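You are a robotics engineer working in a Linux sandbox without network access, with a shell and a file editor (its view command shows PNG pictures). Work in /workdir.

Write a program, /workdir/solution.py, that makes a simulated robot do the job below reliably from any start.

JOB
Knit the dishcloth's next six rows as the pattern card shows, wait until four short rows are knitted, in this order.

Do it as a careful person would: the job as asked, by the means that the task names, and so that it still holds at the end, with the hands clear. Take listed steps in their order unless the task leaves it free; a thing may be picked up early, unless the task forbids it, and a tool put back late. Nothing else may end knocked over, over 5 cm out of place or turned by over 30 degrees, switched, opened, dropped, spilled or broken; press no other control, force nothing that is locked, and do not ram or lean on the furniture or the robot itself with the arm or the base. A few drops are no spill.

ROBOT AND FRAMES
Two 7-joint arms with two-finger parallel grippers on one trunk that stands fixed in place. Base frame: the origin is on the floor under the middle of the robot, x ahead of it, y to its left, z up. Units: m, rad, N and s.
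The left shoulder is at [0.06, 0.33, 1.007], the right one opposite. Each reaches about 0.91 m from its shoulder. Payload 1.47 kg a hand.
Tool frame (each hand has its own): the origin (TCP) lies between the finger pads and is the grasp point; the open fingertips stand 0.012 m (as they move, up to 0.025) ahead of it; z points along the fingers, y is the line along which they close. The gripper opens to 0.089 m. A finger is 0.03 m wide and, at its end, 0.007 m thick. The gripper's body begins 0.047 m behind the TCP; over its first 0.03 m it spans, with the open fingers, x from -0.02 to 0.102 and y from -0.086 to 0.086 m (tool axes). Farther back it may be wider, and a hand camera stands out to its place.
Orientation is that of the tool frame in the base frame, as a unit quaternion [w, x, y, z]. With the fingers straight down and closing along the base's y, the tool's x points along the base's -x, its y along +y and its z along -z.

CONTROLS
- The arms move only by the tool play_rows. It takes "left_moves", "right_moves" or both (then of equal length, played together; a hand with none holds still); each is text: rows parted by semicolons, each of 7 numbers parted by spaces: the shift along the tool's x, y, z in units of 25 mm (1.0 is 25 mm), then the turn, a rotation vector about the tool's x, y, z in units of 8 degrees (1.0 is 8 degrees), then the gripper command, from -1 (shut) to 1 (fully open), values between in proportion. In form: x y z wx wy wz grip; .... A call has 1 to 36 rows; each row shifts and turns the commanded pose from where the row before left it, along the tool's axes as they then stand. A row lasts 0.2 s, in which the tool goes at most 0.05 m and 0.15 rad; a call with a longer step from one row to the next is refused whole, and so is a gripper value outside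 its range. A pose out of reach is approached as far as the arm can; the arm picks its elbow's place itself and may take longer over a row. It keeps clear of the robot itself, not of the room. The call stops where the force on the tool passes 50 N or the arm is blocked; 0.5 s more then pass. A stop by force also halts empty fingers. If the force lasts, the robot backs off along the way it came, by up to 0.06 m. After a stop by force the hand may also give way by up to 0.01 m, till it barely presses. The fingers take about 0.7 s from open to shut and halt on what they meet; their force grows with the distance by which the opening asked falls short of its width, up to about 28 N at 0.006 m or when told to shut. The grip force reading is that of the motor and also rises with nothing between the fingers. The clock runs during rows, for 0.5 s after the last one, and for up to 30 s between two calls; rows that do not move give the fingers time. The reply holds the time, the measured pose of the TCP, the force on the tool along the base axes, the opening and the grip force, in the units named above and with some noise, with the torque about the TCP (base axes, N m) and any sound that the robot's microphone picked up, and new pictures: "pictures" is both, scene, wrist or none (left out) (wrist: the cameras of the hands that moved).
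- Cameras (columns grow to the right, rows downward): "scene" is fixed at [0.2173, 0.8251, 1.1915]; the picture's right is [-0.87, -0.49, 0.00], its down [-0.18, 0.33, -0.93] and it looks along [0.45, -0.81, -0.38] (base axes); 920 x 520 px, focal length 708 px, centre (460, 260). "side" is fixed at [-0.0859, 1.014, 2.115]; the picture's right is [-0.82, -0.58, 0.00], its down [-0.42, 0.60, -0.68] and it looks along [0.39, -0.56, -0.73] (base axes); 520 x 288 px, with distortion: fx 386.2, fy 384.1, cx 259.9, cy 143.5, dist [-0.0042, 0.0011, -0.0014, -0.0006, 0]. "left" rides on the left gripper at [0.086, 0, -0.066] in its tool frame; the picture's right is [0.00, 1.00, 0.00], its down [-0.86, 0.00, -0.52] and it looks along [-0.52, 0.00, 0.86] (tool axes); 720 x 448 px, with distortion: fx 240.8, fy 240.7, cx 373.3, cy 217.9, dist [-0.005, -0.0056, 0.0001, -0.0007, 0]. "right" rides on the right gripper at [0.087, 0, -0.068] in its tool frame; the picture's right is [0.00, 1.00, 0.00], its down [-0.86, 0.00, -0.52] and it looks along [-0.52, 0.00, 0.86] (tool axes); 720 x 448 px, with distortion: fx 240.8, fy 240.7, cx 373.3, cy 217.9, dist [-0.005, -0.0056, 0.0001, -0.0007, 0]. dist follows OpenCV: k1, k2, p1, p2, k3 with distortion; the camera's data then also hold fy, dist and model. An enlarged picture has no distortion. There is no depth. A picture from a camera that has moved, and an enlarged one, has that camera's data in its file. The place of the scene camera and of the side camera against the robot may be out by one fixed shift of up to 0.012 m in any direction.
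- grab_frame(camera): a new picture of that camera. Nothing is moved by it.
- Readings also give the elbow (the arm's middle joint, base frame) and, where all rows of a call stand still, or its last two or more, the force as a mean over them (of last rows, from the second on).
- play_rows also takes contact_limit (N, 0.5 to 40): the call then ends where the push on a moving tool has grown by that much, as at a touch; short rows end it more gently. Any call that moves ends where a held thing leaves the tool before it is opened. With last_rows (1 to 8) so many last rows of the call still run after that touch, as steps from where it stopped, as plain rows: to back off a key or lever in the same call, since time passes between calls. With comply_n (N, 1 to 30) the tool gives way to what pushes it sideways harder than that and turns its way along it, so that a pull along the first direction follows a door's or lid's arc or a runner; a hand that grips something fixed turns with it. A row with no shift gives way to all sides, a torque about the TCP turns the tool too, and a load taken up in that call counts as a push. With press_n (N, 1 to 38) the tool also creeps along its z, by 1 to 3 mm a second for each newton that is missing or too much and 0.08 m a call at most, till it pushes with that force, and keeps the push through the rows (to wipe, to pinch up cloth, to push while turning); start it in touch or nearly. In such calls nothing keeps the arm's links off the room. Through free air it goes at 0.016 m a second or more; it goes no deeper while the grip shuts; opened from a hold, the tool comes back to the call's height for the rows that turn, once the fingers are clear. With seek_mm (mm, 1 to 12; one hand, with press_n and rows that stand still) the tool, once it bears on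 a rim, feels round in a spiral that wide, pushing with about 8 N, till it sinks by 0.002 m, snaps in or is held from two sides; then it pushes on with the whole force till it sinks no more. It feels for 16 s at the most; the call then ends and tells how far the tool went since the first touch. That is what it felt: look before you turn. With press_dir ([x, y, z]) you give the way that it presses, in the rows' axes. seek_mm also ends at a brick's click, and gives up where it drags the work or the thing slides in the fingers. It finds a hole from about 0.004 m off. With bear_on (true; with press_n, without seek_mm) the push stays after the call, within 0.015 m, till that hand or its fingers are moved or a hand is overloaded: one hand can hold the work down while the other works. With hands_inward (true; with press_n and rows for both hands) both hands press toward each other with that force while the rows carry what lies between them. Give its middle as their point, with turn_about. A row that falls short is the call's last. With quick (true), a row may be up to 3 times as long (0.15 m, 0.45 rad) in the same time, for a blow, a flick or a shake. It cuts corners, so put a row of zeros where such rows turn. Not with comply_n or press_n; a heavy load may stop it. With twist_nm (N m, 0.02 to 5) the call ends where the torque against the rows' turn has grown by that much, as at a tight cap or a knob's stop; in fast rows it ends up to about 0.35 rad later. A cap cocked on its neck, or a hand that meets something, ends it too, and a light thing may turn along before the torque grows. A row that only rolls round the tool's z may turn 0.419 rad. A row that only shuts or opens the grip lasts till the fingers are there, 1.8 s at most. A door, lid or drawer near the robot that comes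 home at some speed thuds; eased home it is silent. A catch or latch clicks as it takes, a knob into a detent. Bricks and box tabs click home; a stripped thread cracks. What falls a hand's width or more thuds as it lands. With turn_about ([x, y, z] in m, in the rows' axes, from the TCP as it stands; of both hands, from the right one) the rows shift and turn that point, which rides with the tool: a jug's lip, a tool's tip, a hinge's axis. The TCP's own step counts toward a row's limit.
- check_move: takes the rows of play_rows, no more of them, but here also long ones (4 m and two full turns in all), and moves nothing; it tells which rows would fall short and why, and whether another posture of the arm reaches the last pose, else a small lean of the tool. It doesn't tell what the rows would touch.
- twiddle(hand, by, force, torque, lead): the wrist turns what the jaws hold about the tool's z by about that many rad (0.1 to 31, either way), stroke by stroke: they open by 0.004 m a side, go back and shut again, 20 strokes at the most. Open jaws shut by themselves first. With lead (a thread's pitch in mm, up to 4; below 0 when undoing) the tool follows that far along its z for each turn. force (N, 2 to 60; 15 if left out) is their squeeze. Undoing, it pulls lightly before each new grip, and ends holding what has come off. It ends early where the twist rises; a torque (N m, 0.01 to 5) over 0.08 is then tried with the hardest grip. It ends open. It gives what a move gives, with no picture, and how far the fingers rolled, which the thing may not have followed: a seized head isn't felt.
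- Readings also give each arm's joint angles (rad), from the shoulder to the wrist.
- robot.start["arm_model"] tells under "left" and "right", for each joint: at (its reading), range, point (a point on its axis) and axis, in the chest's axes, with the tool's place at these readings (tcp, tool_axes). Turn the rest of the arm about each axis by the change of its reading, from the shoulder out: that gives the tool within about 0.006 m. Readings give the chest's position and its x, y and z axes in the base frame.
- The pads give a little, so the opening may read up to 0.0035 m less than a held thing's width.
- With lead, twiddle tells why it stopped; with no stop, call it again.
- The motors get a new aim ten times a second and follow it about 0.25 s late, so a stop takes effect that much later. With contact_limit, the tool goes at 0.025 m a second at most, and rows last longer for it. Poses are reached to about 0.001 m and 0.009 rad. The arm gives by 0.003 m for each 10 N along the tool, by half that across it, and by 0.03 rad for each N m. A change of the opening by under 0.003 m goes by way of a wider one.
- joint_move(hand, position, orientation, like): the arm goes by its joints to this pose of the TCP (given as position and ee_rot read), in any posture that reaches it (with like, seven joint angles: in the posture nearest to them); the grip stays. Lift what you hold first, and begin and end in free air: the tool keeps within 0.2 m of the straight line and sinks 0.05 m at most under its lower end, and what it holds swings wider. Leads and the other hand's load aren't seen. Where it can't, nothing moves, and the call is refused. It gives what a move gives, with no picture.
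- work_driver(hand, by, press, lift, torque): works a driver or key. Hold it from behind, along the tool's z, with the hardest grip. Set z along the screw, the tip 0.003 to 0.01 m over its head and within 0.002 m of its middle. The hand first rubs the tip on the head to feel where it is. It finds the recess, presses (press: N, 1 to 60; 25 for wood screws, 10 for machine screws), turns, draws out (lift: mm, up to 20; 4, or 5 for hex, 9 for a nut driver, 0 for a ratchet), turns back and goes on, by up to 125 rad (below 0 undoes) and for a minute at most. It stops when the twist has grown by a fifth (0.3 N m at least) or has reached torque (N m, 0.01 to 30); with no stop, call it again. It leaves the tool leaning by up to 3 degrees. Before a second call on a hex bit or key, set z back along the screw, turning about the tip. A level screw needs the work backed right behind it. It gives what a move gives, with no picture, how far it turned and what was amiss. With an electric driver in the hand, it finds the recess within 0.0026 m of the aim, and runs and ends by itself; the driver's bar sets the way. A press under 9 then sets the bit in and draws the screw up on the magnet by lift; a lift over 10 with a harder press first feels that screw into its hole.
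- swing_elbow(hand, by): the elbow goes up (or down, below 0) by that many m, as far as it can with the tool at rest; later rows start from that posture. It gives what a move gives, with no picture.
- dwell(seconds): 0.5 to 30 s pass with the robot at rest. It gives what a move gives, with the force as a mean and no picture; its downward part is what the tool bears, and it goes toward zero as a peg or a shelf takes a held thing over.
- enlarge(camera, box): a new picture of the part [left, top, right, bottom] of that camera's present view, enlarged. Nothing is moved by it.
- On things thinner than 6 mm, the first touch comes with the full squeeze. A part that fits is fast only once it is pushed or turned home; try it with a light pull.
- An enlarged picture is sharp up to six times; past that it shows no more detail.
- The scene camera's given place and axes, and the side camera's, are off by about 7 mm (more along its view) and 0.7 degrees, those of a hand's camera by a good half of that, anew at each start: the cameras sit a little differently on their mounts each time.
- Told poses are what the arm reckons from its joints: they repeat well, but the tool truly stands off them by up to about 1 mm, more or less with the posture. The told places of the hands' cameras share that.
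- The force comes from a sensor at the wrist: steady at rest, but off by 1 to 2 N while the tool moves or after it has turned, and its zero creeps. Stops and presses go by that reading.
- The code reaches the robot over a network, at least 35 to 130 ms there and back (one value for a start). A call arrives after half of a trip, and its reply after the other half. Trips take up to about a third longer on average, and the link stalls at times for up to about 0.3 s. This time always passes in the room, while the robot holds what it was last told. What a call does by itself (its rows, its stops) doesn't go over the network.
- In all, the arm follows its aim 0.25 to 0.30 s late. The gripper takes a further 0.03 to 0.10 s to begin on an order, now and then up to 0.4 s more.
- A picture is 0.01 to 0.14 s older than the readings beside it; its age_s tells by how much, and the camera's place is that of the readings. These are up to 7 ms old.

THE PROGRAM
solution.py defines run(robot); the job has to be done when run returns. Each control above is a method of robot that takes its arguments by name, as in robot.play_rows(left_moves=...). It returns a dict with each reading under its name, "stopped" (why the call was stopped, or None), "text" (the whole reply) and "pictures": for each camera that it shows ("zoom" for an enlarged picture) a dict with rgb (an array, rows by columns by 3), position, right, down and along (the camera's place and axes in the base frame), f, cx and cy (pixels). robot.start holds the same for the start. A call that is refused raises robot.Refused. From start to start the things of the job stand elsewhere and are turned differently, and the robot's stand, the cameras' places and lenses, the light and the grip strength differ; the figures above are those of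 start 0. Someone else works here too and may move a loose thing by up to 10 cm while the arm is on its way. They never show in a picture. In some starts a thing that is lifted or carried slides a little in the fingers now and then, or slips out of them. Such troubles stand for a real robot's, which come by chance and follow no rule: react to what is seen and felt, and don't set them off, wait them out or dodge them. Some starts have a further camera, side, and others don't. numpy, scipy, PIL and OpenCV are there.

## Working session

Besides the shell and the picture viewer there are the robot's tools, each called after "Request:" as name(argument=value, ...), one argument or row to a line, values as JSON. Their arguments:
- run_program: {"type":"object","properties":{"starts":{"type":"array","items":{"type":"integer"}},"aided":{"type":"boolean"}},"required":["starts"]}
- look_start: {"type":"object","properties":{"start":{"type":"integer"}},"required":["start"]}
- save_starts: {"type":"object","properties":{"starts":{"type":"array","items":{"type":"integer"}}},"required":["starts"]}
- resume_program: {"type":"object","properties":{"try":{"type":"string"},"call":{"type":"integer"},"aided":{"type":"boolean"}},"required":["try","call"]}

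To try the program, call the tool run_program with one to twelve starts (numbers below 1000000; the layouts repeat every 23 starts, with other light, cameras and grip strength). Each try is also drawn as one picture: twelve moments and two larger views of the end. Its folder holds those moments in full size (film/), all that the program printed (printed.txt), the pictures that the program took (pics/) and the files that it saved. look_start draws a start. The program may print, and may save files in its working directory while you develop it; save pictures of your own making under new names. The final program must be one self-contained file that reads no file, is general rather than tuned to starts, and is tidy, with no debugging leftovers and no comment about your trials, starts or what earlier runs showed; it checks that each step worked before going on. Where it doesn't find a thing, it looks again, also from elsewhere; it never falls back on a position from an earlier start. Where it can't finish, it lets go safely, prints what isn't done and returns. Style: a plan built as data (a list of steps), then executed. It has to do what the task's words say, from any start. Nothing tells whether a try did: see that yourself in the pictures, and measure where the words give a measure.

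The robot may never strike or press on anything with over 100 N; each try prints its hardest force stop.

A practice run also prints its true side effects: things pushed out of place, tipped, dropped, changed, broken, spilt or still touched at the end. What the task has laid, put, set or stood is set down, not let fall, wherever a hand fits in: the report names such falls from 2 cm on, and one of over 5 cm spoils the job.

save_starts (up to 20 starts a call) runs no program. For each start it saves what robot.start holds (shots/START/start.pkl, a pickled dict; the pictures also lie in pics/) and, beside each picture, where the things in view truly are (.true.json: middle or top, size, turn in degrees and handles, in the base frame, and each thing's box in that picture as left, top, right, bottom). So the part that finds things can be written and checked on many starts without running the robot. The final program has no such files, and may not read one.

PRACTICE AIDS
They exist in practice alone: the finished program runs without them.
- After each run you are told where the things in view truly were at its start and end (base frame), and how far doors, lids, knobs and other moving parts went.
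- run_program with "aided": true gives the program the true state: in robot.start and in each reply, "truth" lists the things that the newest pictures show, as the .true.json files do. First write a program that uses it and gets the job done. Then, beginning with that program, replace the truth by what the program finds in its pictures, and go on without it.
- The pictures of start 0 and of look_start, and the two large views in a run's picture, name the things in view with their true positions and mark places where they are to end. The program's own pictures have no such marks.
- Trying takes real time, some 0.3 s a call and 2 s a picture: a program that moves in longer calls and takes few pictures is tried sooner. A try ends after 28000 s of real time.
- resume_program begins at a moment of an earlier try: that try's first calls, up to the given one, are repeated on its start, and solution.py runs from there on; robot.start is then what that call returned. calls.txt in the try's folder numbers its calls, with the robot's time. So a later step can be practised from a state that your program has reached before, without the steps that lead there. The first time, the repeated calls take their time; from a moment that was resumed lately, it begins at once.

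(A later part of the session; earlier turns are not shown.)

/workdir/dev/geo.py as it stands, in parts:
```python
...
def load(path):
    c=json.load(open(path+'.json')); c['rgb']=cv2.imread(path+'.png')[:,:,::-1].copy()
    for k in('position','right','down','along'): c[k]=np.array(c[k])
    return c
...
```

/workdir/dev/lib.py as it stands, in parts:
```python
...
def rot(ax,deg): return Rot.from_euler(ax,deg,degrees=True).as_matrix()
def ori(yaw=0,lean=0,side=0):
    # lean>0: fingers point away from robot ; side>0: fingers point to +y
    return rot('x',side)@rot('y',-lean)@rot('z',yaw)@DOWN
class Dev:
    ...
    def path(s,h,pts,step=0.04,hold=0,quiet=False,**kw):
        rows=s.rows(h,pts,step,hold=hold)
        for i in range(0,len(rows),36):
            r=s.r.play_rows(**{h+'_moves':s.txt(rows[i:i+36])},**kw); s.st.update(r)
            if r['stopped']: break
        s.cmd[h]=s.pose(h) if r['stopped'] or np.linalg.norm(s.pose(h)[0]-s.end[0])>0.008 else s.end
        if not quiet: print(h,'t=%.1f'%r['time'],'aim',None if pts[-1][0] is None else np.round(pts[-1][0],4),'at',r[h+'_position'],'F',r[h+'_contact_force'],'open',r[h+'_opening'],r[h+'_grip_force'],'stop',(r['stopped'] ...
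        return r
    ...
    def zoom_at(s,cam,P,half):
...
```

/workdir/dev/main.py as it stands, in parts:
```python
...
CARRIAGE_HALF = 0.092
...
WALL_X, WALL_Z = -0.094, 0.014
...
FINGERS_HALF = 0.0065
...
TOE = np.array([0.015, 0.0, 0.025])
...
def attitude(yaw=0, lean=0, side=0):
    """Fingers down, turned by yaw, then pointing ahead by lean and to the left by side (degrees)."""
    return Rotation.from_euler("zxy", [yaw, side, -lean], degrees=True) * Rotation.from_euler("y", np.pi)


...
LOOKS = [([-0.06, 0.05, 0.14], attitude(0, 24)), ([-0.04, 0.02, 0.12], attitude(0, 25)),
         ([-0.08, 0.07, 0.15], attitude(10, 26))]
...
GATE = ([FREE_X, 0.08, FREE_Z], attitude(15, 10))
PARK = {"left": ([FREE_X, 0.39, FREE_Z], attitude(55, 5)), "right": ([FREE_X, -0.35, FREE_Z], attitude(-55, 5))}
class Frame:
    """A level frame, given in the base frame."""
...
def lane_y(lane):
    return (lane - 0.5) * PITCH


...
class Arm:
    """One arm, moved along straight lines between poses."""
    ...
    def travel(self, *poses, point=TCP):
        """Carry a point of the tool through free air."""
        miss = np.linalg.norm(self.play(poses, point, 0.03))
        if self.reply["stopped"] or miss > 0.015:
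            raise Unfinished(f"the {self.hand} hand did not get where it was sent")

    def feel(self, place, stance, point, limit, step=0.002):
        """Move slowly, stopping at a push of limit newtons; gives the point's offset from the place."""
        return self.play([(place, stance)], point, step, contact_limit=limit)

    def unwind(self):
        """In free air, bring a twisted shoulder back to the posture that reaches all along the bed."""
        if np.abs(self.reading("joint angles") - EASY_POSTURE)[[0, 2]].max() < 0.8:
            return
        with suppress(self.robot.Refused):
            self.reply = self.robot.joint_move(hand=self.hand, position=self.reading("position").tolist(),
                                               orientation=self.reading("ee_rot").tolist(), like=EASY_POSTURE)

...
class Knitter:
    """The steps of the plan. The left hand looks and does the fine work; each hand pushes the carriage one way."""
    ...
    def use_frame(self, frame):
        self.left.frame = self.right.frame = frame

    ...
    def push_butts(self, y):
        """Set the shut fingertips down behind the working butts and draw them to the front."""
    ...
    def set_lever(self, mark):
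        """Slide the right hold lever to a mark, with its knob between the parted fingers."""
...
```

Request:
resume_program(
  try="014_start24",
  call=38,
  aided=true,
)

```text
start 24: the program ran to its end; ended at 104 s after 8 calls; force stops 0; side effects: none; picture: runs/016_start24/film.png
truly, at the start (base frame, m): knitting machine middle [0.575, 0.0, 0.736], turned -90.0 degrees; forty-fifth right needle middle [0.605, -0.289, 0.795], slid to 0.0 (shut 0.0, open 0.07); forty-fourth right needle middle [0.606, -0.283, 0.795], slid to 0.0 (shut 0.0, open 0.07); forty-sixth right needle middle [0.605, -0.296, 0.795], slid to 0.0 (shut 0.0, open 0.07); forty-third right needle middle [0.606, -0.276, 0.795], slid to 0.0 (shut 0.0, open 0.07); forty-seventh right needle middle [0.605, -0.302, 0.795], slid to 0.0 (shut 0.0, open 0.07); forty-second right needle middle [0.606, -0.27, 0.795], slid to 0.0 (shut 0.0, open 0.07); forty-eighth right needle middle [0.605, -0.309, 0.795], slid to 0.0 (shut 0.0, open 0.07); forty-first right needle middle [0.606, -0.263, 0.795], slid to 0.0 (shut 0.0, open 0.07); forty-ninth right needle middle [0.605, -0.315, 0.795], slid to 0.0 (shut 0.0, open 0.07); fortieth right needle middle [0.606, -0.257, 0.795], slid to 0.0 (shut 0.0, open 0.07); fiftieth right needle middle [0.605, -0.322, 0.795], slid to 0.0 (shut 0.0, open 0.07); thirty-ninth right needle middle [0.606, -0.25, 0.795], slid to 0.0 (shut 0.0, open 0.07); fifty-first right needle middle [0.605, -0.328, 0.795], slid to 0.0 (shut 0.0, open 0.07); thirty-eighth right needle middle [0.606, -0.244, 0.795], slid to 0.0 (shut 0.0, open 0.07); fifty-second right needle middle [0.605, -0.335, 0.795], slid to 0.0 (shut 0.0, open 0.07)
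truly, at the end (base frame, m): knitting machine middle [0.575, 0.0, 0.736], turned -90.0 degrees; cast-on comb middle [0.506, 0.02, 0.72], turned -90.0 degrees; knitting middle [0.507, 0.048, 0.756], its own corners [[0.508, 0.078, 0.717], [0.508, -0.003, 0.745], [0.508, 0.0, 0.781], [0.508, 0.096, 0.781]], 18% lying open; yarn clip middle [0.509, 0.004, 0.695], turned -153.0 degrees; waste yarn tail middle [0.519, 0.007, 0.705]; orange clip jaw middle [0.516, 0.004, 0.697], turned to 16.7 degrees (shut 0.0, open 44.0); comb's hanging weight middle [0.508, 0.015, 0.668], turned -90.0 degrees; sixty-first left needle middle [0.606, 0.393, 0.795], slid to 0.0 (shut 0.0, open 0.07); sixtieth left needle middle [0.606, 0.387, 0.795], slid to 0.0 (shut 0.0, open 0.07); sixty-second left needle middle [0.606, 0.4, 0.795], slid to 0.0 (shut 0.0, open 0.07); fifty-ninth left needle middle [0.606, 0.38, 0.795], slid to 0.0 (shut 0.0, open 0.07); sixty-third left needle middle [0.606, 0.406, 0.795], slid to 0.0 (shut 0.0, open 0.07); left hold lever middle [0.587, -0.148, 0.805], slid to 0.0 (shut 0.0, open 0.013); sixty-fourth left needle middle [0.606, 0.413, 0.795], slid to 0.0 (shut 0.0, open 0.07); sixty-fifth left needle middle [0.606, 0.419, 0.795], slid to 0.0 (shut 0.0, open 0.07); sixty-sixth left needle middle [0.606, 0.426, 0.795], slid to 0.0 (shut 0.0, open 0.07)
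truly, parts that move: forty-fifth right needle slides from 0 (shut) to 70 (open) mm: 0 at the start, 0 to 0 on the way, 0 at the end; forty-fourth right needle slides from 0 (shut) to 70 (open) mm: 0 at the start, 0 to 0 on the way, 0 at the end; forty-sixth right needle slides from 0 (shut) to 70 (open) mm: 0 at the start, 0 to 0 on the way, 0 at the end; forty-third right needle slides from 0 (shut) to 70 (open) mm: 0 at the start, 0 to 0 on the way, 0 at the end; forty-seventh right needle slides from 0 (shut) to 70 (open) mm: 0 at the start, 0 to 0 on the way, 0 at the end; forty-second right needle slides from 0 (shut) to 70 (open) mm: 0 at the start, 0 to 0 on the way, 0 at the end; forty-eighth right needle slides from 0 (shut) to 70 (open) mm: 0 at the start, 0 to 0 on the way, 0 at the end; forty-first right needle slides from 0 (shut) to 70 (open) mm: 0 at the start, 0 to 0 on the way, 0 at the end
[-0.00117098  0.0018061   0.00033397]
time: 93.2
left_position: [0.4716, -0.1136, 0.8377]
left_ee_rot: [0.039, -0.514, 0.839, -0.176]
left_contact_force: [1.9, 3.0, 0.3]
left_mean force: [1.89, 3.09, 0.07]
left_ft_torque: [0.06, 0.03, 0.03]
left_opening: 0.0
left_grip_force: 23.1
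left_joint angles: [0.995, 0.424, -0.169, 2.021, 0.152, 0.344, -1.325]
left_elbow: [0.1589, 0.194, 1.2529]
right_position: [0.4208, -0.3502, 0.9569]
right_ee_rot: [0.04, 0.46, 0.887, 0.021]
right_contact_force: [0.1, 0.1, 0.1]
right_mean force: [-0.15, 0.25, 0.19]
right_ft_torque: [0.01, 0.06, -0.03]
right_opening: 0.0
right_grip_force: 22.5
right_joint angles: [1.183, -0.916, -1.004, 2.445, -0.803, 1.3, -1.574]
right_elbow: [0.0199, -0.5459, 1.2081]
left joints allow a turn about the tool's z of: [2.618, -5.061]
chest position: [0.0, 0.0002, 1.0071]
chest axes: [[1.0, 0.0, 0.0], [0.0, 1.0, -0.0001], [0.0, 0.0001, 1.0]]
right t=103.5 aim [ 0.38 -0.04  0.78] at [0.38, -0.0405, 0.7789] F [-0.4, 0.3, -0.2] open 0.0 23.1 stop  []
[{'name': 'cast-on comb', 'centre': [0.506, 0.02, 0.72], 'size': [0.168, 0.009, 0.056], 'yaw': -90.0, 'tilt': 22, 'foot_top_z': [0.662, 0.778]}, {'name': 'yarn clip', 'centre': [0.509, 0.004, 0.695], 'size': [0.028, 0.009, 0.01], 'yaw': -153.0, 'tilt': 79, 'foot_top_z': [0.68, 0.71]}, {'name': 'orange clip jaw', 'centre': [0.516, 0.004, 0.697], 'moves': 'turns', 'axis': [-0.07, 0.98, 0.19], 'pivot': [0.513, 0.005, 0.693], 'now': 16.7, 'shut_open': [0.0, 44.0]}, {'name': "comb's hanging weight", 'centre': [0.508, 0.015, 0.668], 'size': [0.029, 0.029, 0.07], 'yaw': -90.0, 'tilt': 1, 'foot_top_z': [0.633, 0.703]}]
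```

```bash
cd /workdir; cat > dev/x3.py <<'E'

OUT=[]
def tr(r,tag=''):
    T={t['name']:t for t in r.get('truth') or []}
    s='%s t=%.1f '%(tag,r['time'])
    for n in ('cast-on comb','yarn clip',"comb's hanging weight",'waste yarn tail'):
        if n in T: s+='| %s %s %s '%(np.round(np.array(T[n]['centre'])*1000).astype(int),T[n].get('yaw',''),T[n].get('tilt',''))
    if 'orange clip jaw' in T: s+='| jaw %s %s'%(T['orange clip jaw']['now'],T['orange clip jaw']['axis'])
    s+=' F %s %s'%(r.get('left_contact_force'),[l for l in r['text'].split('\n') if 'heard' in l] or '')
    OUT.append(s); open('log.txt','w').write('\n'.join(OUT)+'\n')
def run(robot):
    robot.start['pictures']=dict(left=robot.grab_frame(camera='left')['pictures']['left'])
    arm=Arm(robot,'left'); arm.frame=Frame([0.572,0.0,0.8039],np.radians(-0.25))
    stance=attitude(65,15,-15); corner=TOE-[0,FINGERS_HALF,0]
    d=Dev(robot); M=np.array([0.575,0.0,0.0])
    C=M+[-0.069,0.03,0.70]
    d.path('right',[([0.36,-0.35,0.92],ori(0,20),-1),([0.39,-0.27,0.76],rot('z',60)@ori(0,45),-1)],hold=2)
    tr(robot.grab_frame(camera='right'))
    for i in range(6): tr(robot.dwell(seconds=0.5),'rest')
    tr(robot.grab_frame(camera='right'))
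    for y in np.arange(0.26,-0.235,-0.014):
        arm.feel([WALL_X,y+CARRIAGE_HALF,WALL_Z],stance,corner,30,step=0.016)
        tr(robot.grab_frame(camera='right'),'%4.0f'%(y*1000))
E
cat dev/main.py dev/lib.py dev/x3.py > solution.py
```

```text
(no output)
```

Request:
resume_program(
  try="014_start24",
  call=38,
  aided=true,
)

```text
start 24: the program crashed; ended at 75 s after 3 calls; force stops 0; side effects: none; picture: runs/017_start24/film.png
truly, at the start (base frame, m): knitting machine middle [0.575, 0.0, 0.736], turned -90.0 degrees; forty-fifth right needle middle [0.605, -0.289, 0.795], slid to 0.0 (shut 0.0, open 0.07); forty-fourth right needle middle [0.606, -0.283, 0.795], slid to 0.0 (shut 0.0, open 0.07); forty-sixth right needle middle [0.605, -0.296, 0.795], slid to 0.0 (shut 0.0, open 0.07); forty-third right needle middle [0.606, -0.276, 0.795], slid to 0.0 (shut 0.0, open 0.07); forty-seventh right needle middle [0.605, -0.302, 0.795], slid to 0.0 (shut 0.0, open 0.07); forty-second right needle middle [0.606, -0.27, 0.795], slid to 0.0 (shut 0.0, open 0.07); forty-eighth right needle middle [0.605, -0.309, 0.795], slid to 0.0 (shut 0.0, open 0.07); forty-first right needle middle [0.606, -0.263, 0.795], slid to 0.0 (shut 0.0, open 0.07); forty-ninth right needle middle [0.605, -0.315, 0.795], slid to 0.0 (shut 0.0, open 0.07); fortieth right needle middle [0.606, -0.257, 0.795], slid to 0.0 (shut 0.0, open 0.07); fiftieth right needle middle [0.605, -0.322, 0.795], slid to 0.0 (shut 0.0, open 0.07); thirty-ninth right needle middle [0.606, -0.25, 0.795], slid to 0.0 (shut 0.0, open 0.07); fifty-first right needle middle [0.605, -0.328, 0.795], slid to 0.0 (shut 0.0, open 0.07); thirty-eighth right needle middle [0.606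, -0.244, 0.795], slid to 0.0 (shut 0.0, open 0.07); fifty-second right needle middle [0.605, -0.335, 0.795], slid to 0.0 (shut 0.0, open 0.07)
truly, at the end (base frame, m): knitting machine middle [0.575, 0.0, 0.736], turned -90.0 degrees; left hold lever middle [0.587, 0.354, 0.805], slid to 0.0 (shut 0.0, open 0.013); sixty-fourth left needle middle [0.606, 0.413, 0.795], slid to 0.0 (shut 0.0, open 0.07); sixty-third left needle middle [0.606, 0.406, 0.795], slid to 0.0 (shut 0.0, open 0.07); sixty-fifth left needle middle [0.606, 0.419, 0.795], slid to 0.0 (shut 0.0, open 0.07); sixty-second left needle middle [0.606, 0.4, 0.795], slid to 0.0 (shut 0.0, open 0.07); sixty-sixth left needle middle [0.606, 0.426, 0.795], slid to 0.0 (shut 0.0, open 0.07); sixty-first left needle middle [0.606, 0.393, 0.795], slid to 0.0 (shut 0.0, open 0.07); sixty-seventh left needle middle [0.606, 0.432, 0.795], slid to 0.0 (shut 0.0, open 0.07); sixtieth left needle middle [0.606, 0.387, 0.795], slid to 0.0 (shut 0.0, open 0.07); sixty-eighth left needle middle [0.606, 0.439, 0.795], slid to 0.0 (shut 0.0, open 0.07); fifty-ninth left needle middle [0.606, 0.38, 0.795], slid to 0.0 (shut 0.0, open 0.07); sixty-ninth left needle middle [0.606, 0.445, 0.795], slid to 0.0 (shut 0.0, open 0.07); seventieth left needle middle [0.606, 0.452, 0.795], slid to 0.0 (shut 0.0, open 0.07); left slip lever middle [0.613, 0.374, 0.816], slid to 0.0 (shut 0.0, open 0.013); seventy-first left needle middle [0.606, 0.458, 0.795], slid to 0.0 (shut 0.0, open 0.07)
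truly, parts that move: forty-fifth right needle slides from 0 (shut) to 70 (open) mm: 0 at the start, 0 to 0 on the way, 0 at the end; forty-fourth right needle slides from 0 (shut) to 70 (open) mm: 0 at the start, 0 to 0 on the way, 0 at the end; forty-sixth right needle slides from 0 (shut) to 70 (open) mm: 0 at the start, 0 to 0 on the way, 0 at the end; forty-third right needle slides from 0 (shut) to 70 (open) mm: 0 at the start, 0 to 0 on the way, 0 at the end; forty-seventh right needle slides from 0 (shut) to 70 (open) mm: 0 at the start, 0 to 0 on the way, 0 at the end; forty-second right needle slides from 0 (shut) to 70 (open) mm: 0 at the start, 0 to 0 on the way, 0 at the end; forty-eighth right needle slides from 0 (shut) to 70 (open) mm: 0 at the start, 0 to 0 on the way, 0 at the end; forty-first right needle slides from 0 (shut) to 70 (open) mm: 0 at the start, 0 to 0 on the way, 0 at the end
right t=74.5 aim [ 0.39 -0.27  0.76] at [0.3782, -0.3028, 0.8253] F [-0.4, 0.3, 0.1] open 0.0 22.5 stop  []
Traceback (most recent call last):
  File "solution.py", line 663, in run
    tr(robot.grab_frame(camera='right'))
    ~~^^^^^^^^^^^^^^^^^^^^^^^^^^^^^^^^^^
  File "solution.py", line 650, in tr
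    s='%s t=%.1f '%(tag,r['time'])
                        ~^^^^^^^^
KeyError: 'time'
```

```bash
cd /workdir; cut -c1-170 runs/017_start24/log.txt
```

```text
cut: runs/017_start24/log.txt: No such file or directory
```

```bash
cd /workdir; python - <<'E'
s=open('dev/x3.py').read()
s=s.replace("r['time'])\n    for","r.get('time',0))\n    for")
s=s.replace("[([0.36,-0.35,0.92],ori(0,20),-1),([0.39,-0.27,0.76],rot('z',60)@ori(0,45),-1)]","[([0.36,-0.2,0.92],ori(0,30),-1),([0.38,-0.11,0.77],ori(25,50),-1)]")
s=s.replace("np.arange(0.26,-0.235,-0.014)","np.r_[0.26,0.23,np.arange(0.20,-0.085,-0.010)]")
open('dev/x3.py','w').write(s)
E
cat dev/main.py dev/lib.py dev/x3.py > solution.py
```

```text
(no output)
```

Request:
resume_program(
  try="014_start24",
  call=38,
  aided=true,
)

```text
start 24: the program ran to its end; ended at 129 s after 72 calls; force stops 0; side effects: comb clip on the floor; carriage is still touched; picture: runs/018_start24/film.png
truly, at the start (base frame, m): knitting machine middle [0.575, 0.0, 0.736], turned -90.0 degrees; forty-fifth right needle middle [0.605, -0.289, 0.795], slid to 0.0 (shut 0.0, open 0.07); forty-fourth right needle middle [0.606, -0.283, 0.795], slid to 0.0 (shut 0.0, open 0.07); forty-sixth right needle middle [0.605, -0.296, 0.795], slid to 0.0 (shut 0.0, open 0.07); forty-third right needle middle [0.606, -0.276, 0.795], slid to 0.0 (shut 0.0, open 0.07); forty-seventh right needle middle [0.605, -0.302, 0.795], slid to 0.0 (shut 0.0, open 0.07); forty-second right needle middle [0.606, -0.27, 0.795], slid to 0.0 (shut 0.0, open 0.07); forty-eighth right needle middle [0.605, -0.309, 0.795], slid to 0.0 (shut 0.0, open 0.07); forty-first right needle middle [0.606, -0.263, 0.795], slid to 0.0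 (shut 0.0, open 0.07); forty-ninth right needle middle [0.605, -0.315, 0.795], slid to 0.0 (shut 0.0, open 0.07); fortieth right needle middle [0.606, -0.257, 0.795], slid to 0.0 (shut 0.0, open 0.07); fiftieth right needle middle [0.605, -0.322, 0.795], slid to 0.0 (shut 0.0, open 0.07); thirty-ninth right needle middle [0.606, -0.25, 0.795], slid to 0.0 (shut 0.0, open 0.07); fifty-first right needle middle [0.605, -0.328, 0.795], slid to 0.0 (shut 0.0, open 0.07); thirty-eighth right needle middle [0.606, -0.244, 0.795], slid to 0.0 (shut 0.0, open 0.07); fifty-second right needle middle [0.605, -0.335, 0.795], slid to 0.0 (shut 0.0, open 0.07)
truly, at the end (base frame, m): knitting machine middle [0.575, 0.0, 0.736], turned -90.0 degrees; knitting middle [0.507, 0.048, 0.756], its own corners [[0.509, 0.078, 0.717], [0.508, -0.003, 0.745], [0.508, 0.0, 0.781], [0.508, 0.096, 0.781]], 17% lying open; left hold lever middle [0.587, -0.001, 0.805], slid to 0.0 (shut 0.0, open 0.013); cast-on comb middle [0.506, 0.02, 0.72], turned -90.0 degrees; carriage middle [0.544, -0.079, 0.813], slid to 0.0792 (shut -0.44, open 0.44); stitch dial middle [0.551, -0.079, 0.834], turned to 120.0 degrees (shut 0.0, open 240.0); waste yarn tail middle [0.516, 0.011, 0.706]; left slip lever middle [0.613, 0.019, 0.816], slid to 0.0 (shut 0.0, open 0.013); carriage handle middle [0.587, -0.079, 0.861], turned to -0.0 degrees (shut 0.0, open 80.0); comb's hanging weight middle [0.508, 0.015, 0.668], turned -92.0 degrees; right hold lever middle [0.574, -0.158, 0.805], slid to 0.013 (shut 0.0, open 0.013); counter trip lever middle [0.676, -0.091, 0.813], turned to 0.0 degrees (shut 0.0, open 62.0); pattern card middle [0.772, -0.068, 0.9], turned -106.0 degrees; fifty-ninth left needle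 middle [0.606, 0.38, 0.795], slid to 0.0 (shut 0.0, open 0.07); sixtieth left needle middle [0.606, 0.387, 0.795], slid to 0.0 (shut 0.0, open 0.07); sixty-fifth right needle middle [0.605, -0.419, 0.795], slid to 0.0 (shut 0.0, open 0.07)
truly, parts that move: forty-fifth right needle slides from 0 (shut) to 70 (open) mm: 0 at the start, 0 to 0 on the way, 0 at the end; forty-fourth right needle slides from 0 (shut) to 70 (open) mm: 0 at the start, 0 to 0 on the way, 0 at the end; forty-sixth right needle slides from 0 (shut) to 70 (open) mm: 0 at the start, 0 to 0 on the way, 0 at the end; forty-third right needle slides from 0 (shut) to 70 (open) mm: 0 at the start, 0 to 0 on the way, 0 at the end; forty-seventh right needle slides from 0 (shut) to 70 (open) mm: 0 at the start, 0 to 0 on the way, 0 at the end; forty-second right needle slides from 0 (shut) to 70 (open) mm: 0 at the start, 0 to 0 on the way, 0 at the end; forty-eighth right needle slides from 0 (shut) to 70 (open) mm: 0 at the start, 0 to 0 on the way, 0 at the end; forty-first right needle slides from 0 (shut) to 70 (open) mm: 0 at the start, 0 to 0 on the way, 0 at the end
right t=74.8 aim [ 0.38 -0.11  0.77] at [0.3796, -0.1103, 0.7693] F [-0.7, 0.3, 0.1] open 0.0 22.9 stop  []
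```

```bash
cd /workdir; cut -c1-150 runs/018_start24/log.txt
```

```text
 t=0.0  F None 
rest t=76.0  F [-0.5, 0.1, -0.4] 
rest t=77.0  F [-0.3, 0.1, -0.2] 
rest t=78.1  F [-0.5, 0.2, -0.1] 
rest t=79.1  F [-0.3, 0.0, -0.1] 
rest t=80.2  F [-0.2, 0.1, -0.1] 
rest t=81.2  F [-0.4, 0.2, -0.1] 
 t=0.0  F None 
 260 t=0.0  F None 
 230 t=0.0  F None 
 200 t=0.0  F None 
 190 t=0.0 | [506  20 720] -89.0 22  F None 
 180 t=0.0 | [506  20 720] -92.0 22 | [515  10 705]    F None 
 170 t=0.0 | [506  20 720] -90.0 22 | [515  11 705]    F None 
 160 t=0.0 | [506  20 720] -90.0 22 | [515  11 705]    F None 
 150 t=0.0 | [506  20 720] -90.0 22 | [515  11 705]    F None 
 140 t=0.0 | [506  20 720] -90.0 22 | [515  11 705]    F None 
 130 t=0.0 | [506  20 720] -90.0 22 | [515  11 705]    F None 
 120 t=0.0 | [506  20 720] -90.0 22 | [515  11 705]    F None 
 110 t=0.0 | [506  20 720] -90.0 22 | [515  11 705]    F None 
 100 t=0.0 | [506  20 720] -90.0 22 | [508  15 668] -91.0 0 | [515  11 705]    F None 
  90 t=0.0 | [506  20 720] -90.0 22 | [508  15 668] -91.0 0 | [515  11 705]    F None 
  80 t=0.0 | [506  20 720] -90.0 22 | [508  15 668] -91.0 0 | [515  11 705]    F None 
  70 t=0.0 | [506  20 720] -90.0 22 | [508  15 668] -91.0 0 | [515  11 705]    F None 
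  60 t=0.0 | [506  20 720] -90.0 22 | [508  15 668] -91.0 0 | [515  11 705]    F None 
  50 t=0.0 | [506  20 720] -90.0 22 | [508  15 668] -91.0 0 | [515  11 705]    F None 
  40 t=0.0 | [506  20 720] -90.0 22 | [508  15 668] -91.0 0 | [515  11 705]    F None 
  30 t=0.0 | [506  20 720] -90.0 22 | [508  15 668] -91.0 0 | [515  11 706]    F None 
  20 t=0.0 | [506  20 720] -90.0 22 | [508  15 668] -91.0 0 | [515  11 706]    F None 
  10 t=0.0 | [506  20 720] -90.0 22 | [508  15 668] -91.0 0 | [516  11 706]    F None 
  -0 t=0.0 | [506  20 720] -90.0 22 | [508  15 668] -91.0 0 | [516  11 706]    F None 
 -10 t=0.0 | [506  20 720] -90.0 22 | [508  15 668] -91.0 0 | [516  11 706]    F None 
 -20 t=0.0 | [506  20 720] -90.0 22 | [508  15 668] -91.0 0 | [516  11 706]    F None 
 -30 t=0.0 | [506  20 720] -90.0 22 | [508  15 668] -92.0 0 | [516  11 706]    F None 
 -40 t=0.0 | [506  20 720] -90.0 22 | [508  15 668] -91.0 0 | [516  11 706]    F None 
 -50 t=0.0 | [506  20 720] -90.0 22 | [508  15 668] -91.0 0 | [516  11 706]    F None 
 -60 t=0.0 | [506  20 720] -90.0 22 | [508  15 668] -92.0 0 | [516  11 706]    F None 
 -70 t=0.0 | [506  20 720] -90.0 22 | [508  15 668] -92.0 0 | [516  11 706]    F None 
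 -80 t=0.0 | [506  20 720] -90.0 22 | [508  15 668] -92.0 0 | [516  11 706]    F None 
```

```bash
cd /workdir; python - <<'E'
import glob,cv2,json,numpy as np
F=sorted(glob.glob('runs/018_start24/pics/*_right.png'))
print(len(F))
ims=[]
for f in F[:9]:
    c=json.load(open(f[:-3]+'json')); im=cv2.imread(f)
    A=np.array([c['right'],c['down'],c['along']]); v=A@(np.array([0.506,0.03,0.72])-c['position'])
    u,w=int(c['cx']+c['f']*v[0]/v[2]),int(c['cy']+c['f']*v[1]/v[2])
    p=cv2.copyMakeBorder(im,200,200,200,200,0)[w+200-110:w+200+110,u+200-130:u+200+130]
    ims.append(cv2.resize(p[::-1,::-1],None,fx=2,fy=2,interpolation=cv2.INTER_CUBIC))
cv2.imwrite('pics/a.png',np.vstack([np.hstack(ims[i:i+3]) for i in (0,3,6)]))
E
```

```text
33
```

View /workdir/pics/a.png

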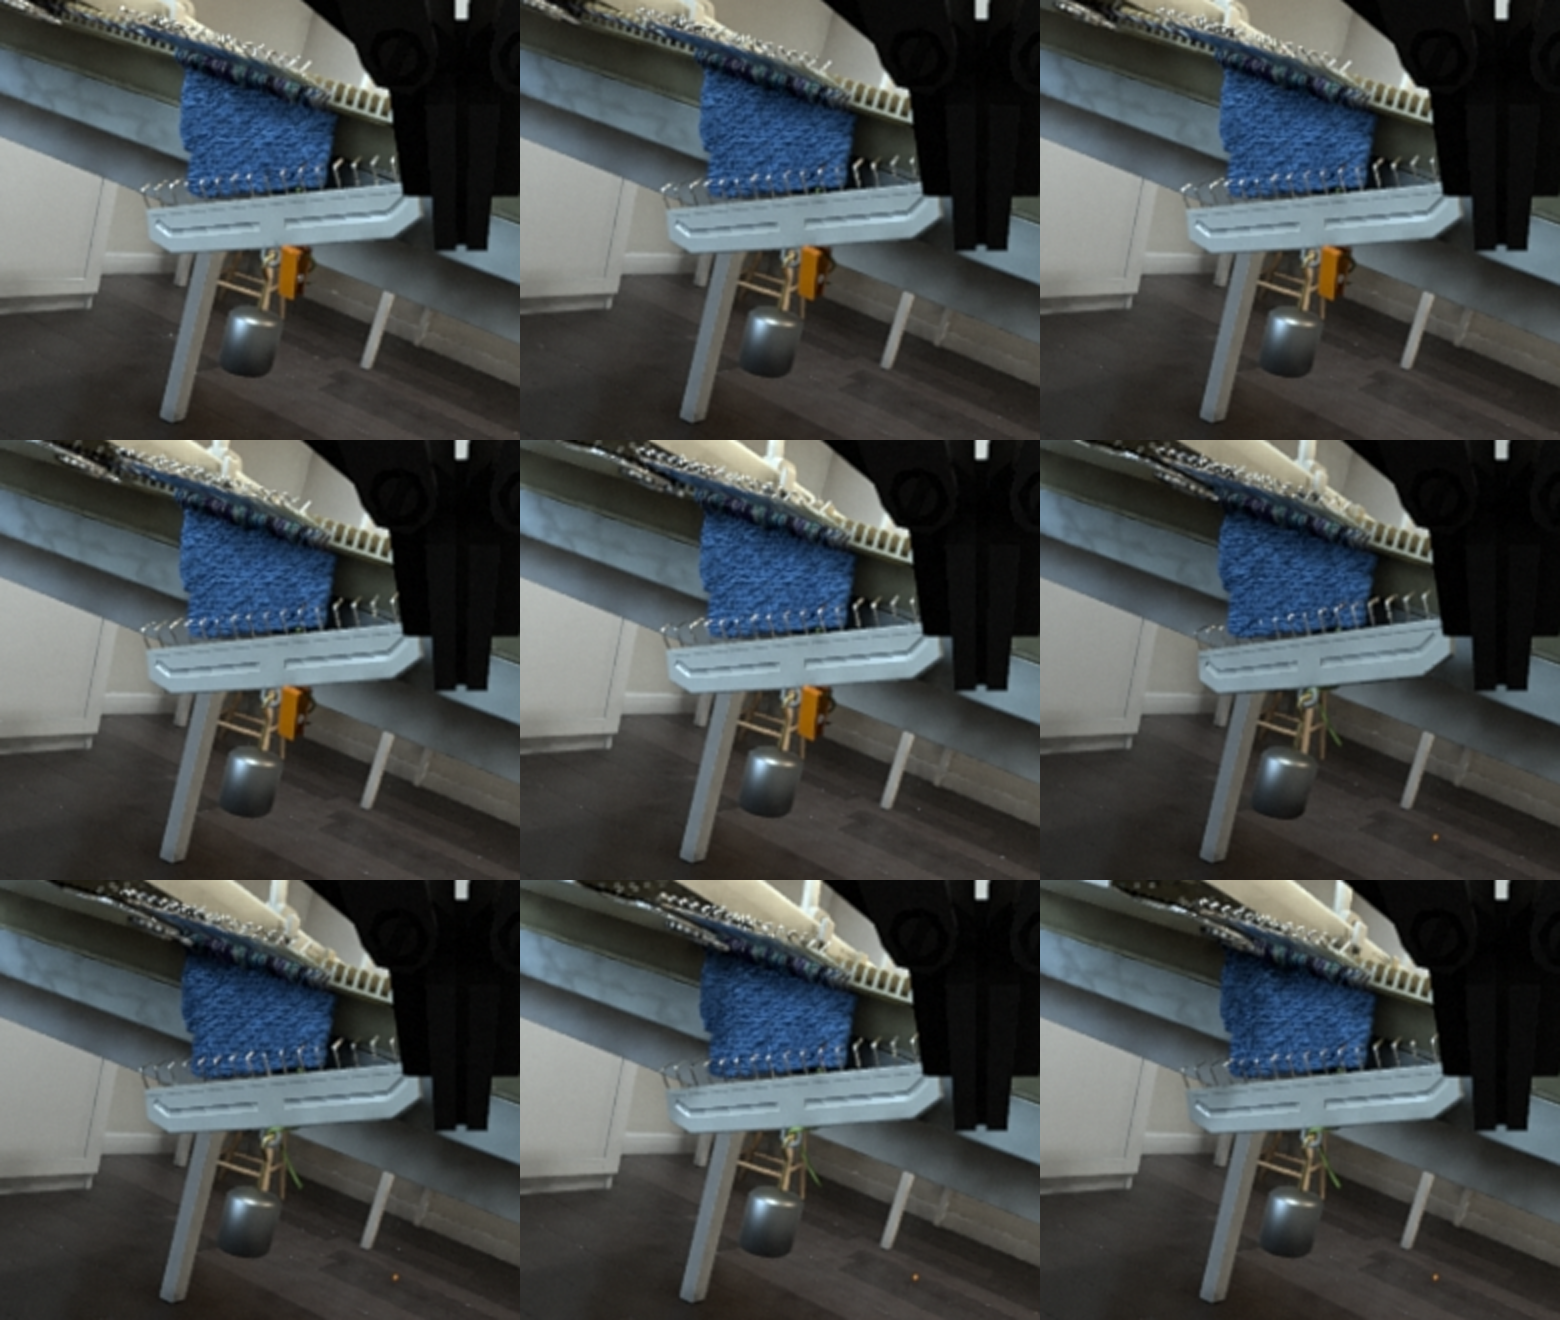

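```bash
cd /workdir; cat > dev/mon.py <<'E'

import time
OUT=[]; T0=[time.time(),0]
def tr(r,tag=''):
    T={t['name']:t for t in r.get('truth') or []}
    s='%s t=%.1f '%(tag,r.get('time',0))
    for n in ('cast-on comb','yarn clip',"comb's hanging weight",'waste yarn tail'):
        if n in T: s+='| %s %s %s '%(','.join(str(int(round(v*1000))) for v in T[n]['centre']),T[n].get('yaw',''),T[n].get('tilt',''))
    if 'orange clip jaw' in T: s+='| jaw %s %s'%(T['orange clip jaw']['now'],T['orange clip jaw']['axis'])
    s+=' F %s %s'%(r.get('left_contact_force',''),[l for l in r['text'].split('\n') if 'heard' in l] or '')
    OUT.append(s); open('log.txt','w').write('\n'.join(OUT)+'\n')
E
cat > dev/x4.py <<'E'
def run(robot):
    robot.start['pictures']=dict(left=robot.grab_frame(camera='left')['pictures']['left'])
    arm=Arm(robot,'left'); arm.frame=Frame([0.572,0.0,0.8039],np.radians(-0.25))
    stance=attitude(65,15,-15); corner=TOE-[0,FINGERS_HALF,0]
    d=Dev(robot); C=np.array([0.509,0.006,0.698])
    d.path('right',[([0.36,-0.2,0.92],ori(0,30),-1),([0.42,-0.09,0.74],ori(30,50),-1)],hold=2)
    tr(d.zoom_at('right',C,0.05),'zoom')
    for y in np.r_[0.205,np.arange(0.202,0.18,-0.001)]:
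        arm.feel([WALL_X,y+CARRIAGE_HALF,WALL_Z],stance,corner,30,step=0.016 if y>0.204 else 0.0004)
        tr(arm.reply,'%4.0f'%(y*1000))
        tr(d.zoom_at('right',C,0.05),'zoom')
E
cat dev/main.py dev/lib.py dev/mon.py dev/x4.py > solution.py; python - <<'E'
import glob,json
for f in sorted(glob.glob('/workdir/shots/*/pics/*.true.json')+glob.glob('/workdir/shots/*/*.true.json')):
    T=json.load(open(f)); T=T if isinstance(T,list) else T.get('things',T)
    for t in T:
        if 'clip' in t['name']: print(f.split('/')[3],f.split('_')[-1][:5],{k:v for k,v in t.items() if k in('name','centre','yaw','tilt','now')})
E
```

```text
(no output)
```

Request:
resume_program(
  try="014_start24",
  call=38,
  aided=true,
)

```text
start 24: the program ran to its end; ended at 120 s after 52 calls; force stops 0; side effects: comb clip on the floor; carriage is still touched; picture: runs/019_start24/film.png
truly, at the start (base frame, m): knitting machine middle [0.575, 0.0, 0.736], turned -90.0 degrees; forty-fifth right needle middle [0.605, -0.289, 0.795], slid to 0.0 (shut 0.0, open 0.07); forty-fourth right needle middle [0.606, -0.283, 0.795], slid to 0.0 (shut 0.0, open 0.07); forty-sixth right needle middle [0.605, -0.296, 0.795], slid to 0.0 (shut 0.0, open 0.07); forty-third right needle middle [0.606, -0.276, 0.795], slid to 0.0 (shut 0.0, open 0.07); forty-seventh right needle middle [0.605, -0.302, 0.795], slid to 0.0 (shut 0.0, open 0.07); forty-second right needle middle [0.606, -0.27, 0.795], slid to 0.0 (shut 0.0, open 0.07); forty-eighth right needle middle [0.605, -0.309, 0.795], slid to 0.0 (shut 0.0, open 0.07); forty-first right needle middle [0.606, -0.263, 0.795], slid to 0.0 (shut 0.0, open 0.07); forty-ninth right needle middle [0.605,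 -0.315, 0.795], slid to 0.0 (shut 0.0, open 0.07); fortieth right needle middle [0.606, -0.257, 0.795], slid to 0.0 (shut 0.0, open 0.07); fiftieth right needle middle [0.605, -0.322, 0.795], slid to 0.0 (shut 0.0, open 0.07); thirty-ninth right needle middle [0.606, -0.25, 0.795], slid to 0.0 (shut 0.0, open 0.07); fifty-first right needle middle [0.605, -0.328, 0.795], slid to 0.0 (shut 0.0, open 0.07); thirty-eighth right needle middle [0.606, -0.244, 0.795], slid to 0.0 (shut 0.0, open 0.07); fifty-second right needle middle [0.605, -0.335, 0.795], slid to 0.0 (shut 0.0, open 0.07)
truly, at the end (base frame, m): knitting machine middle [0.575, 0.0, 0.736], turned -90.0 degrees; left hold lever middle [0.587, 0.26, 0.805], slid to 0.0 (shut 0.0, open 0.013); carriage middle [0.544, 0.181, 0.813], slid to -0.1814 (shut -0.44, open 0.44); stitch dial middle [0.551, 0.181, 0.834], turned to 120.0 degrees (shut 0.0, open 240.0); left slip lever middle [0.613, 0.28, 0.816], slid to 0.0 (shut 0.0, open 0.013); cast-on comb middle [0.506, 0.02, 0.72], turned -90.0 degrees; waste yarn tail middle [0.513, 0.011, 0.702]; carriage handle middle [0.587, 0.181, 0.861], turned to 0.0 degrees (shut 0.0, open 80.0); fifty-ninth left needle middle [0.606, 0.38, 0.795], slid to 0.0 (shut 0.0, open 0.07); comb's hanging weight middle [0.508, 0.016, 0.668], turned -98.0 degrees; knitting middle [0.507, 0.048, 0.756], its own corners [[0.508, 0.078, 0.717], [0.507, -0.003, 0.745], [0.508, 0.0, 0.781], [0.508, 0.096, 0.781]], 16% lying open; sixtieth left needle middle [0.606, 0.387, 0.795], slid to 0.0 (shut 0.0, open 0.07); sixty-first left needle middle [0.606, 0.393, 0.795], slid to 0.0 (shut 0.0, open 0.07); sixty-second left needle middle [0.606, 0.4, 0.795], slid to 0.0 (shut 0.0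, open 0.07); sixty-third left needle middle [0.606, 0.406, 0.795], slid to 0.0 (shut 0.0, open 0.07); sixty-fourth left needle middle [0.606, 0.413, 0.795], slid to 0.0 (shut 0.0, open 0.07)
truly, parts that move: forty-fifth right needle slides from 0 (shut) to 70 (open) mm: 0 at the start, 0 to 0 on the way, 0 at the end; forty-fourth right needle slides from 0 (shut) to 70 (open) mm: 0 at the start, 0 to 0 on the way, 0 at the end; forty-sixth right needle slides from 0 (shut) to 70 (open) mm: 0 at the start, 0 to 0 on the way, 0 at the end; forty-third right needle slides from 0 (shut) to 70 (open) mm: 0 at the start, 0 to 0 on the way, 0 at the end; forty-seventh right needle slides from 0 (shut) to 70 (open) mm: 0 at the start, 0 to 0 on the way, 0 at the end; forty-second right needle slides from 0 (shut) to 70 (open) mm: 0 at the start, 0 to 0 on the way, 0 at the end; forty-eighth right needle slides from 0 (shut) to 70 (open) mm: 0 at the start, 0 to 0 on the way, 0 at the end; forty-first right needle slides from 0 (shut) to 70 (open) mm: 0 at the start, 0 to 0 on the way, 0 at the end
right t=75.0 aim [ 0.42 -0.09  0.74] at [0.4198, -0.0904, 0.7394] F [-0.3, 0.0, 0.1] open 0.0 22.9 stop  []
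```

```bash
cd /workdir; cut -c1-170 runs/019_start24/log.txt
```

```text
zoom t=0.0 | 506,20,720 -90.0 22 | 509,3,696 -176.0 89 | 518,5,705   | jaw 17.1 [-0.03, 1.0, 0.02] F  
 205 t=79.8 | 506,20,720 -90.0 22 | 509,3,696 -173.0 88 | 508,15,668 -90.0 0 | 518,5,705   | jaw 17.1 [-0.03, 1.0, 0.04] F [0.4, 2.9, 2.0] 
zoom t=0.0 | 506,20,720 -90.0 22 | 509,3,696 -173.0 88 | 508,15,668 -90.0 0 | 518,5,705   | jaw 17.1 [-0.03, 1.0, 0.04] F  
 202 t=83.2 | 501,20,720 -88.0 23 | 498,16,669 -98.0 5 | 506,11,701    F [0.1, 2.8, 1.4] ['heard: thud']
zoom t=0.0 | 502,20,720 -91.0 23 | 500,16,669 -101.0 4 | 507,11,702    F  
 201 t=84.8 | 509,20,720 -92.0 23 | 513,16,668 -99.0 3 | 516,12,702    F [0.5, 2.9, 1.0] 
zoom t=0.0 | 510,20,720 -94.0 23 | 515,16,669 -101.0 3 | 517,11,702    F  
 200 t=86.5 | 507,20,720 -90.0 22 | 509,16,668 -98.0 1 | 514,12,702    F [-0.7, 2.8, 2.1] 
zoom t=0.0 | 505,20,720 -90.0 22 | 507,16,668 -98.0 0 | 512,12,702    F  
 199 t=88.2 | 504,20,720 -89.0 22 | 504,16,668 -98.0 2 | 510,11,702    F [-1.6, 2.9, 2.1] 
zoom t=0.0 | 505,20,720 -89.0 22 | 505,16,668 -98.0 2 | 511,11,702    F  
 198 t=89.8 | 507,20,720 -91.0 22 | 509,16,668 -99.0 1 | 513,11,702    F [0.2, 3.2, 1.6] 
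zoom t=0.0 | 507,20,720 -91.0 22 | 510,16,668 -99.0 1 | 514,11,702    F  
 197 t=91.3 | 506,20,720 -91.0 22 | 508,16,668 -99.0 0 | 513,11,702    F [0.8, 2.3, 0.9] 
zoom t=0.0 | 506,20,720 -91.0 22 | 508,16,668 -99.0 0 | 513,11,702    F  
 196 t=93.1 | 506,20,720 -90.0 22 | 508,16,668 -98.0 0 | 513,11,702    F [-0.7, 2.7, 2.3] 
zoom t=0.0 | 506,20,720 -90.0 22 | 508,16,668 -98.0 0 | 513,11,702    F  
 195 t=94.8 | 506,20,720 -90.0 22 | 508,16,668 -98.0 0 | 513,11,702    F [0.5, 2.6, -0.3] 
zoom t=0.0 | 506,20,720 -90.0 22 | 508,16,668 -98.0 0 | 513,11,702    F  
 194 t=96.7 | 506,20,720 -90.0 22 | 508,16,668 -98.0 0 | 513,11,702    F [0.2, 3.3, 1.3] 
zoom t=0.0 | 506,20,720 -90.0 22 | 508,16,668 -98.0 0 | 513,11,702    F  
 193 t=98.3 | 506,20,720 -90.0 22 | 508,16,668 -98.0 0 | 513,11,702    F [1.1, 2.8, -0.4] 
zoom t=0.0 | 506,20,720 -90.0 22 | 508,16,668 -98.0 0 | 513,11,702    F  
 192 t=99.8 | 506,20,720 -90.0 22 | 508,16,668 -98.0 0 | 513,11,702    F [0.8, 2.7, -0.5] 
zoom t=0.0 | 506,20,720 -90.0 22 | 508,16,668 -98.0 0 | 513,11,702    F  
 191 t=101.6 | 506,20,720 -90.0 22 | 508,16,668 -98.0 0 | 513,11,702    F [-0.6, 2.9, 1.6] 
zoom t=0.0 | 506,20,720 -90.0 22 | 508,16,668 -98.0 0 | 513,11,702    F  
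 190 t=103.7 | 506,20,720 -90.0 22 | 508,16,668 -98.0 0 | 513,11,702    F [-1.8, 2.9, 2.3] 
zoom t=0.0 | 506,20,720 -90.0 22 | 508,16,668 -98.0 0 | 513,11,702    F  
 189 t=105.1 | 506,20,720 -90.0 22 | 508,16,668 -98.0 0 | 513,11,702    F [0.9, 3.0, -0.2] 
zoom t=0.0 | 506,20,720 -90.0 22 | 508,16,668 -98.0 0 | 513,11,702    F  
 188 t=106.8 | 506,20,720 -90.0 22 | 508,16,668 -98.0 0 | 513,11,702    F [0.5, 3.0, 1.2] 
zoom t=0.0 | 506,20,720 -90.0 22 | 508,16,668 -98.0 0 | 513,11,702    F  
 187 t=108.7 | 506,20,720 -90.0 22 | 508,16,668 -98.0 0 | 513,11,702    F [0.0, 3.0, 1.4] 
zoom t=0.0 | 506,20,720 -90.0 22 | 508,16,668 -98.0 0 | 513,11,702    F  
 186 t=109.9 | 506,20,720 -90.0 22 | 508,16,668 -98.0 0 | 513,11,702    F [0.3, 2.9, 1.4] 
zoom t=0.0 | 506,20,720 -90.0 22 | 508,16,668 -98.0 0 | 513,11,702    F  
 185 t=111.6 | 506,20,720 -90.0 22 | 508,16,668 -98.0 0 | 513,11,702    F [1.0, 3.0, 1.1] 
zoom t=0.0 | 506,20,720 -90.0 22 | 508,16,668 -98.0 0 | 513,11,702    F  
 184 t=113.6 | 506,20,720 -90.0 22 | 508,16,668 -98.0 0 | 513,11,702    F [0.3, 3.1, 1.7] 
zoom t=0.0 | 506,20,720 -90.0 22 | 508,16,668 -98.0 0 | 513,11,702    F  
 183 t=115.2 | 506,20,720 -90.0 22 | 508,16,668 -98.0 0 | 513,11,702    F [1.1, 3.0, -0.3] 
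zoom t=0.0 | 506,20,720 -90.0 22 | 508,16,668 -98.0 0 | 513,11,702    F  
 182 t=116.6 | 506,20,720 -90.0 22 | 508,16,668 -98.0 0 | 513,11,702    F [0.9, 3.2, -0.6] 
zoom t=0.0 | 506,20,720 -90.0 22 | 508,16,668 -98.0 0 | 513,11,702    F  
 181 t=118.7 | 506,20,720 -90.0 22 | 508,16,668 -98.0 0 | 513,11,702    F [-1.1, 3.3, 0.5] 
zoom t=0.0 | 506,20,720 -90.0 22 | 508,16,668 -98.0 0 | 513,11,702    F  
 180 t=120.3 | 506,20,720 -90.0 22 | 508,16,668 -98.0 0 | 513,11,702    F [-0.9, 3.0, 0.3] 
zoom t=0.0 | 506,20,720 -90.0 22 | 508,16,668 -98.0 0 | 513,11,702    F  
```

```bash
cd /workdir; python - <<'E'
import glob,cv2,json,numpy as np
F=sorted(glob.glob('runs/019_start24/pics/*_zoom.png'))
ims=[cv2.imread(F[i])[::-1,::-1] for i in (0,1,2,8)]
cv2.imwrite('pics/a.png',np.vstack([np.hstack(ims[i:i+2]) for i in (0,2)]))
E
```

```text
(no output)
```

View /workdir/pics/a.png

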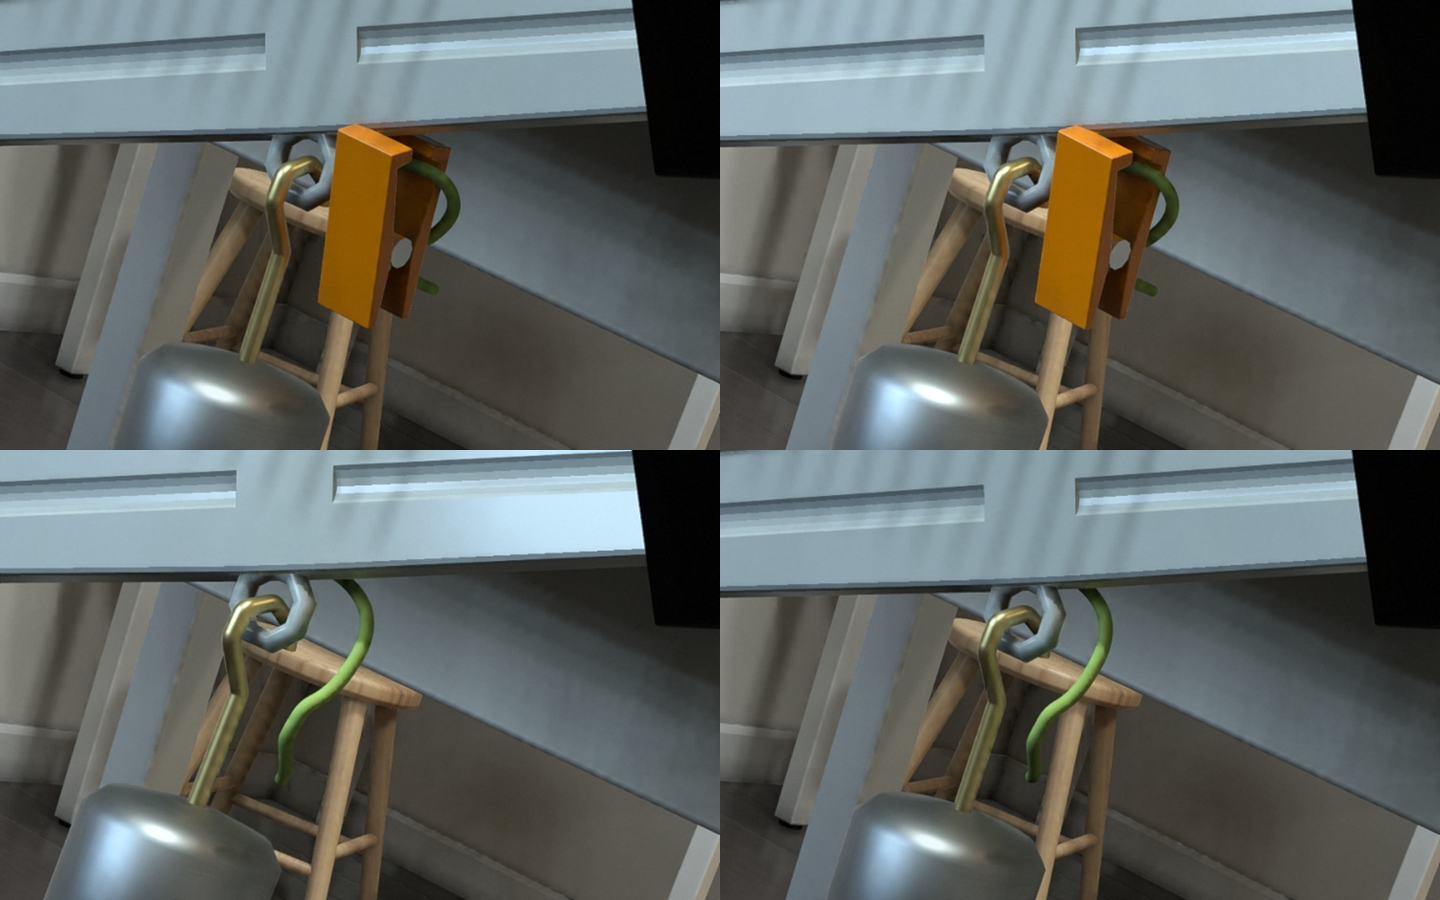

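```bash
cd /workdir; cat > dev/x5.py <<'E'
_play=Arm.play
def play(s,poses,point,step,**o):
    t=time.time(); t0=s.reply['time']
    m=_play(s,poses,point,step,**o); tr(s.reply,'%s %s real %.1f'%('feel' if o else 'go',np.round(np.array(poses[-1][0])*1000),time.time()-t)); return m
Arm.play=play
def run(robot):
    k=Knitter(robot); k.bed=Frame([0.572,0.0,0.8039],np.radians(-0.25)); k.use_frame(k.bed); k.carriage=0.2765
    k.find_carriage=lambda near:None
    arm=k.left
    d=Dev(robot); C=np.array([0.509,0.006,0.698])
    d.path('right',[([0.36,-0.2,0.92],ori(0,30),-1),([0.42,-0.09,0.74],ori(30,50),-1)],hold=2)
    tr(d.zoom_at('right',C,0.05),'zoom')
    def rest(n,s):
        for i in range(n):
            t=time.time(); r=robot.dwell(seconds=s); tr(r,'rest real %.1f'%(time.time()-t))
    rest(4,3); rest(2,25)
    arm.travel(LOOKS[0])
    k.push_butts(lane_y(15))
    rest(4,3)
    tr(d.zoom_at('right',C,0.05),'zoom')
    k.set_lever('II')
    rest(2,3)
    stance=attitude(65,15,-15); corner=TOE-[0,FINGERS_HALF,0]
    arm.travel(GATE,PARK['left']); arm.travel(([WALL_X,0.3885,0.12],stance),point=corner); arm.unwind(); arm.travel(([WALL_X,0.3885,WALL_Z],stance),point=corner)
    for y in np.r_[0.28,0.27,np.arange(0.25,0.0,-0.04)]:
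        arm.feel([WALL_X,y+CARRIAGE_HALF,WALL_Z],stance,corner,30,step=0.016)
    rest(3,3)
    tr(d.zoom_at('right',C,0.05),'zoom')
E
sed -i "s/for n in ('cast-on comb','yarn clip',\"comb's hanging weight\",'waste yarn tail')/for n in ('yarn clip','waste yarn tail')/; s/s+=' F %s %s'%(r.get('left_contact_force',''),/s+=' %s'%(/" dev/mon.py
cat dev/main.py dev/lib.py dev/mon.py dev/x5.py > solution.py
```

```text
(no output)
```

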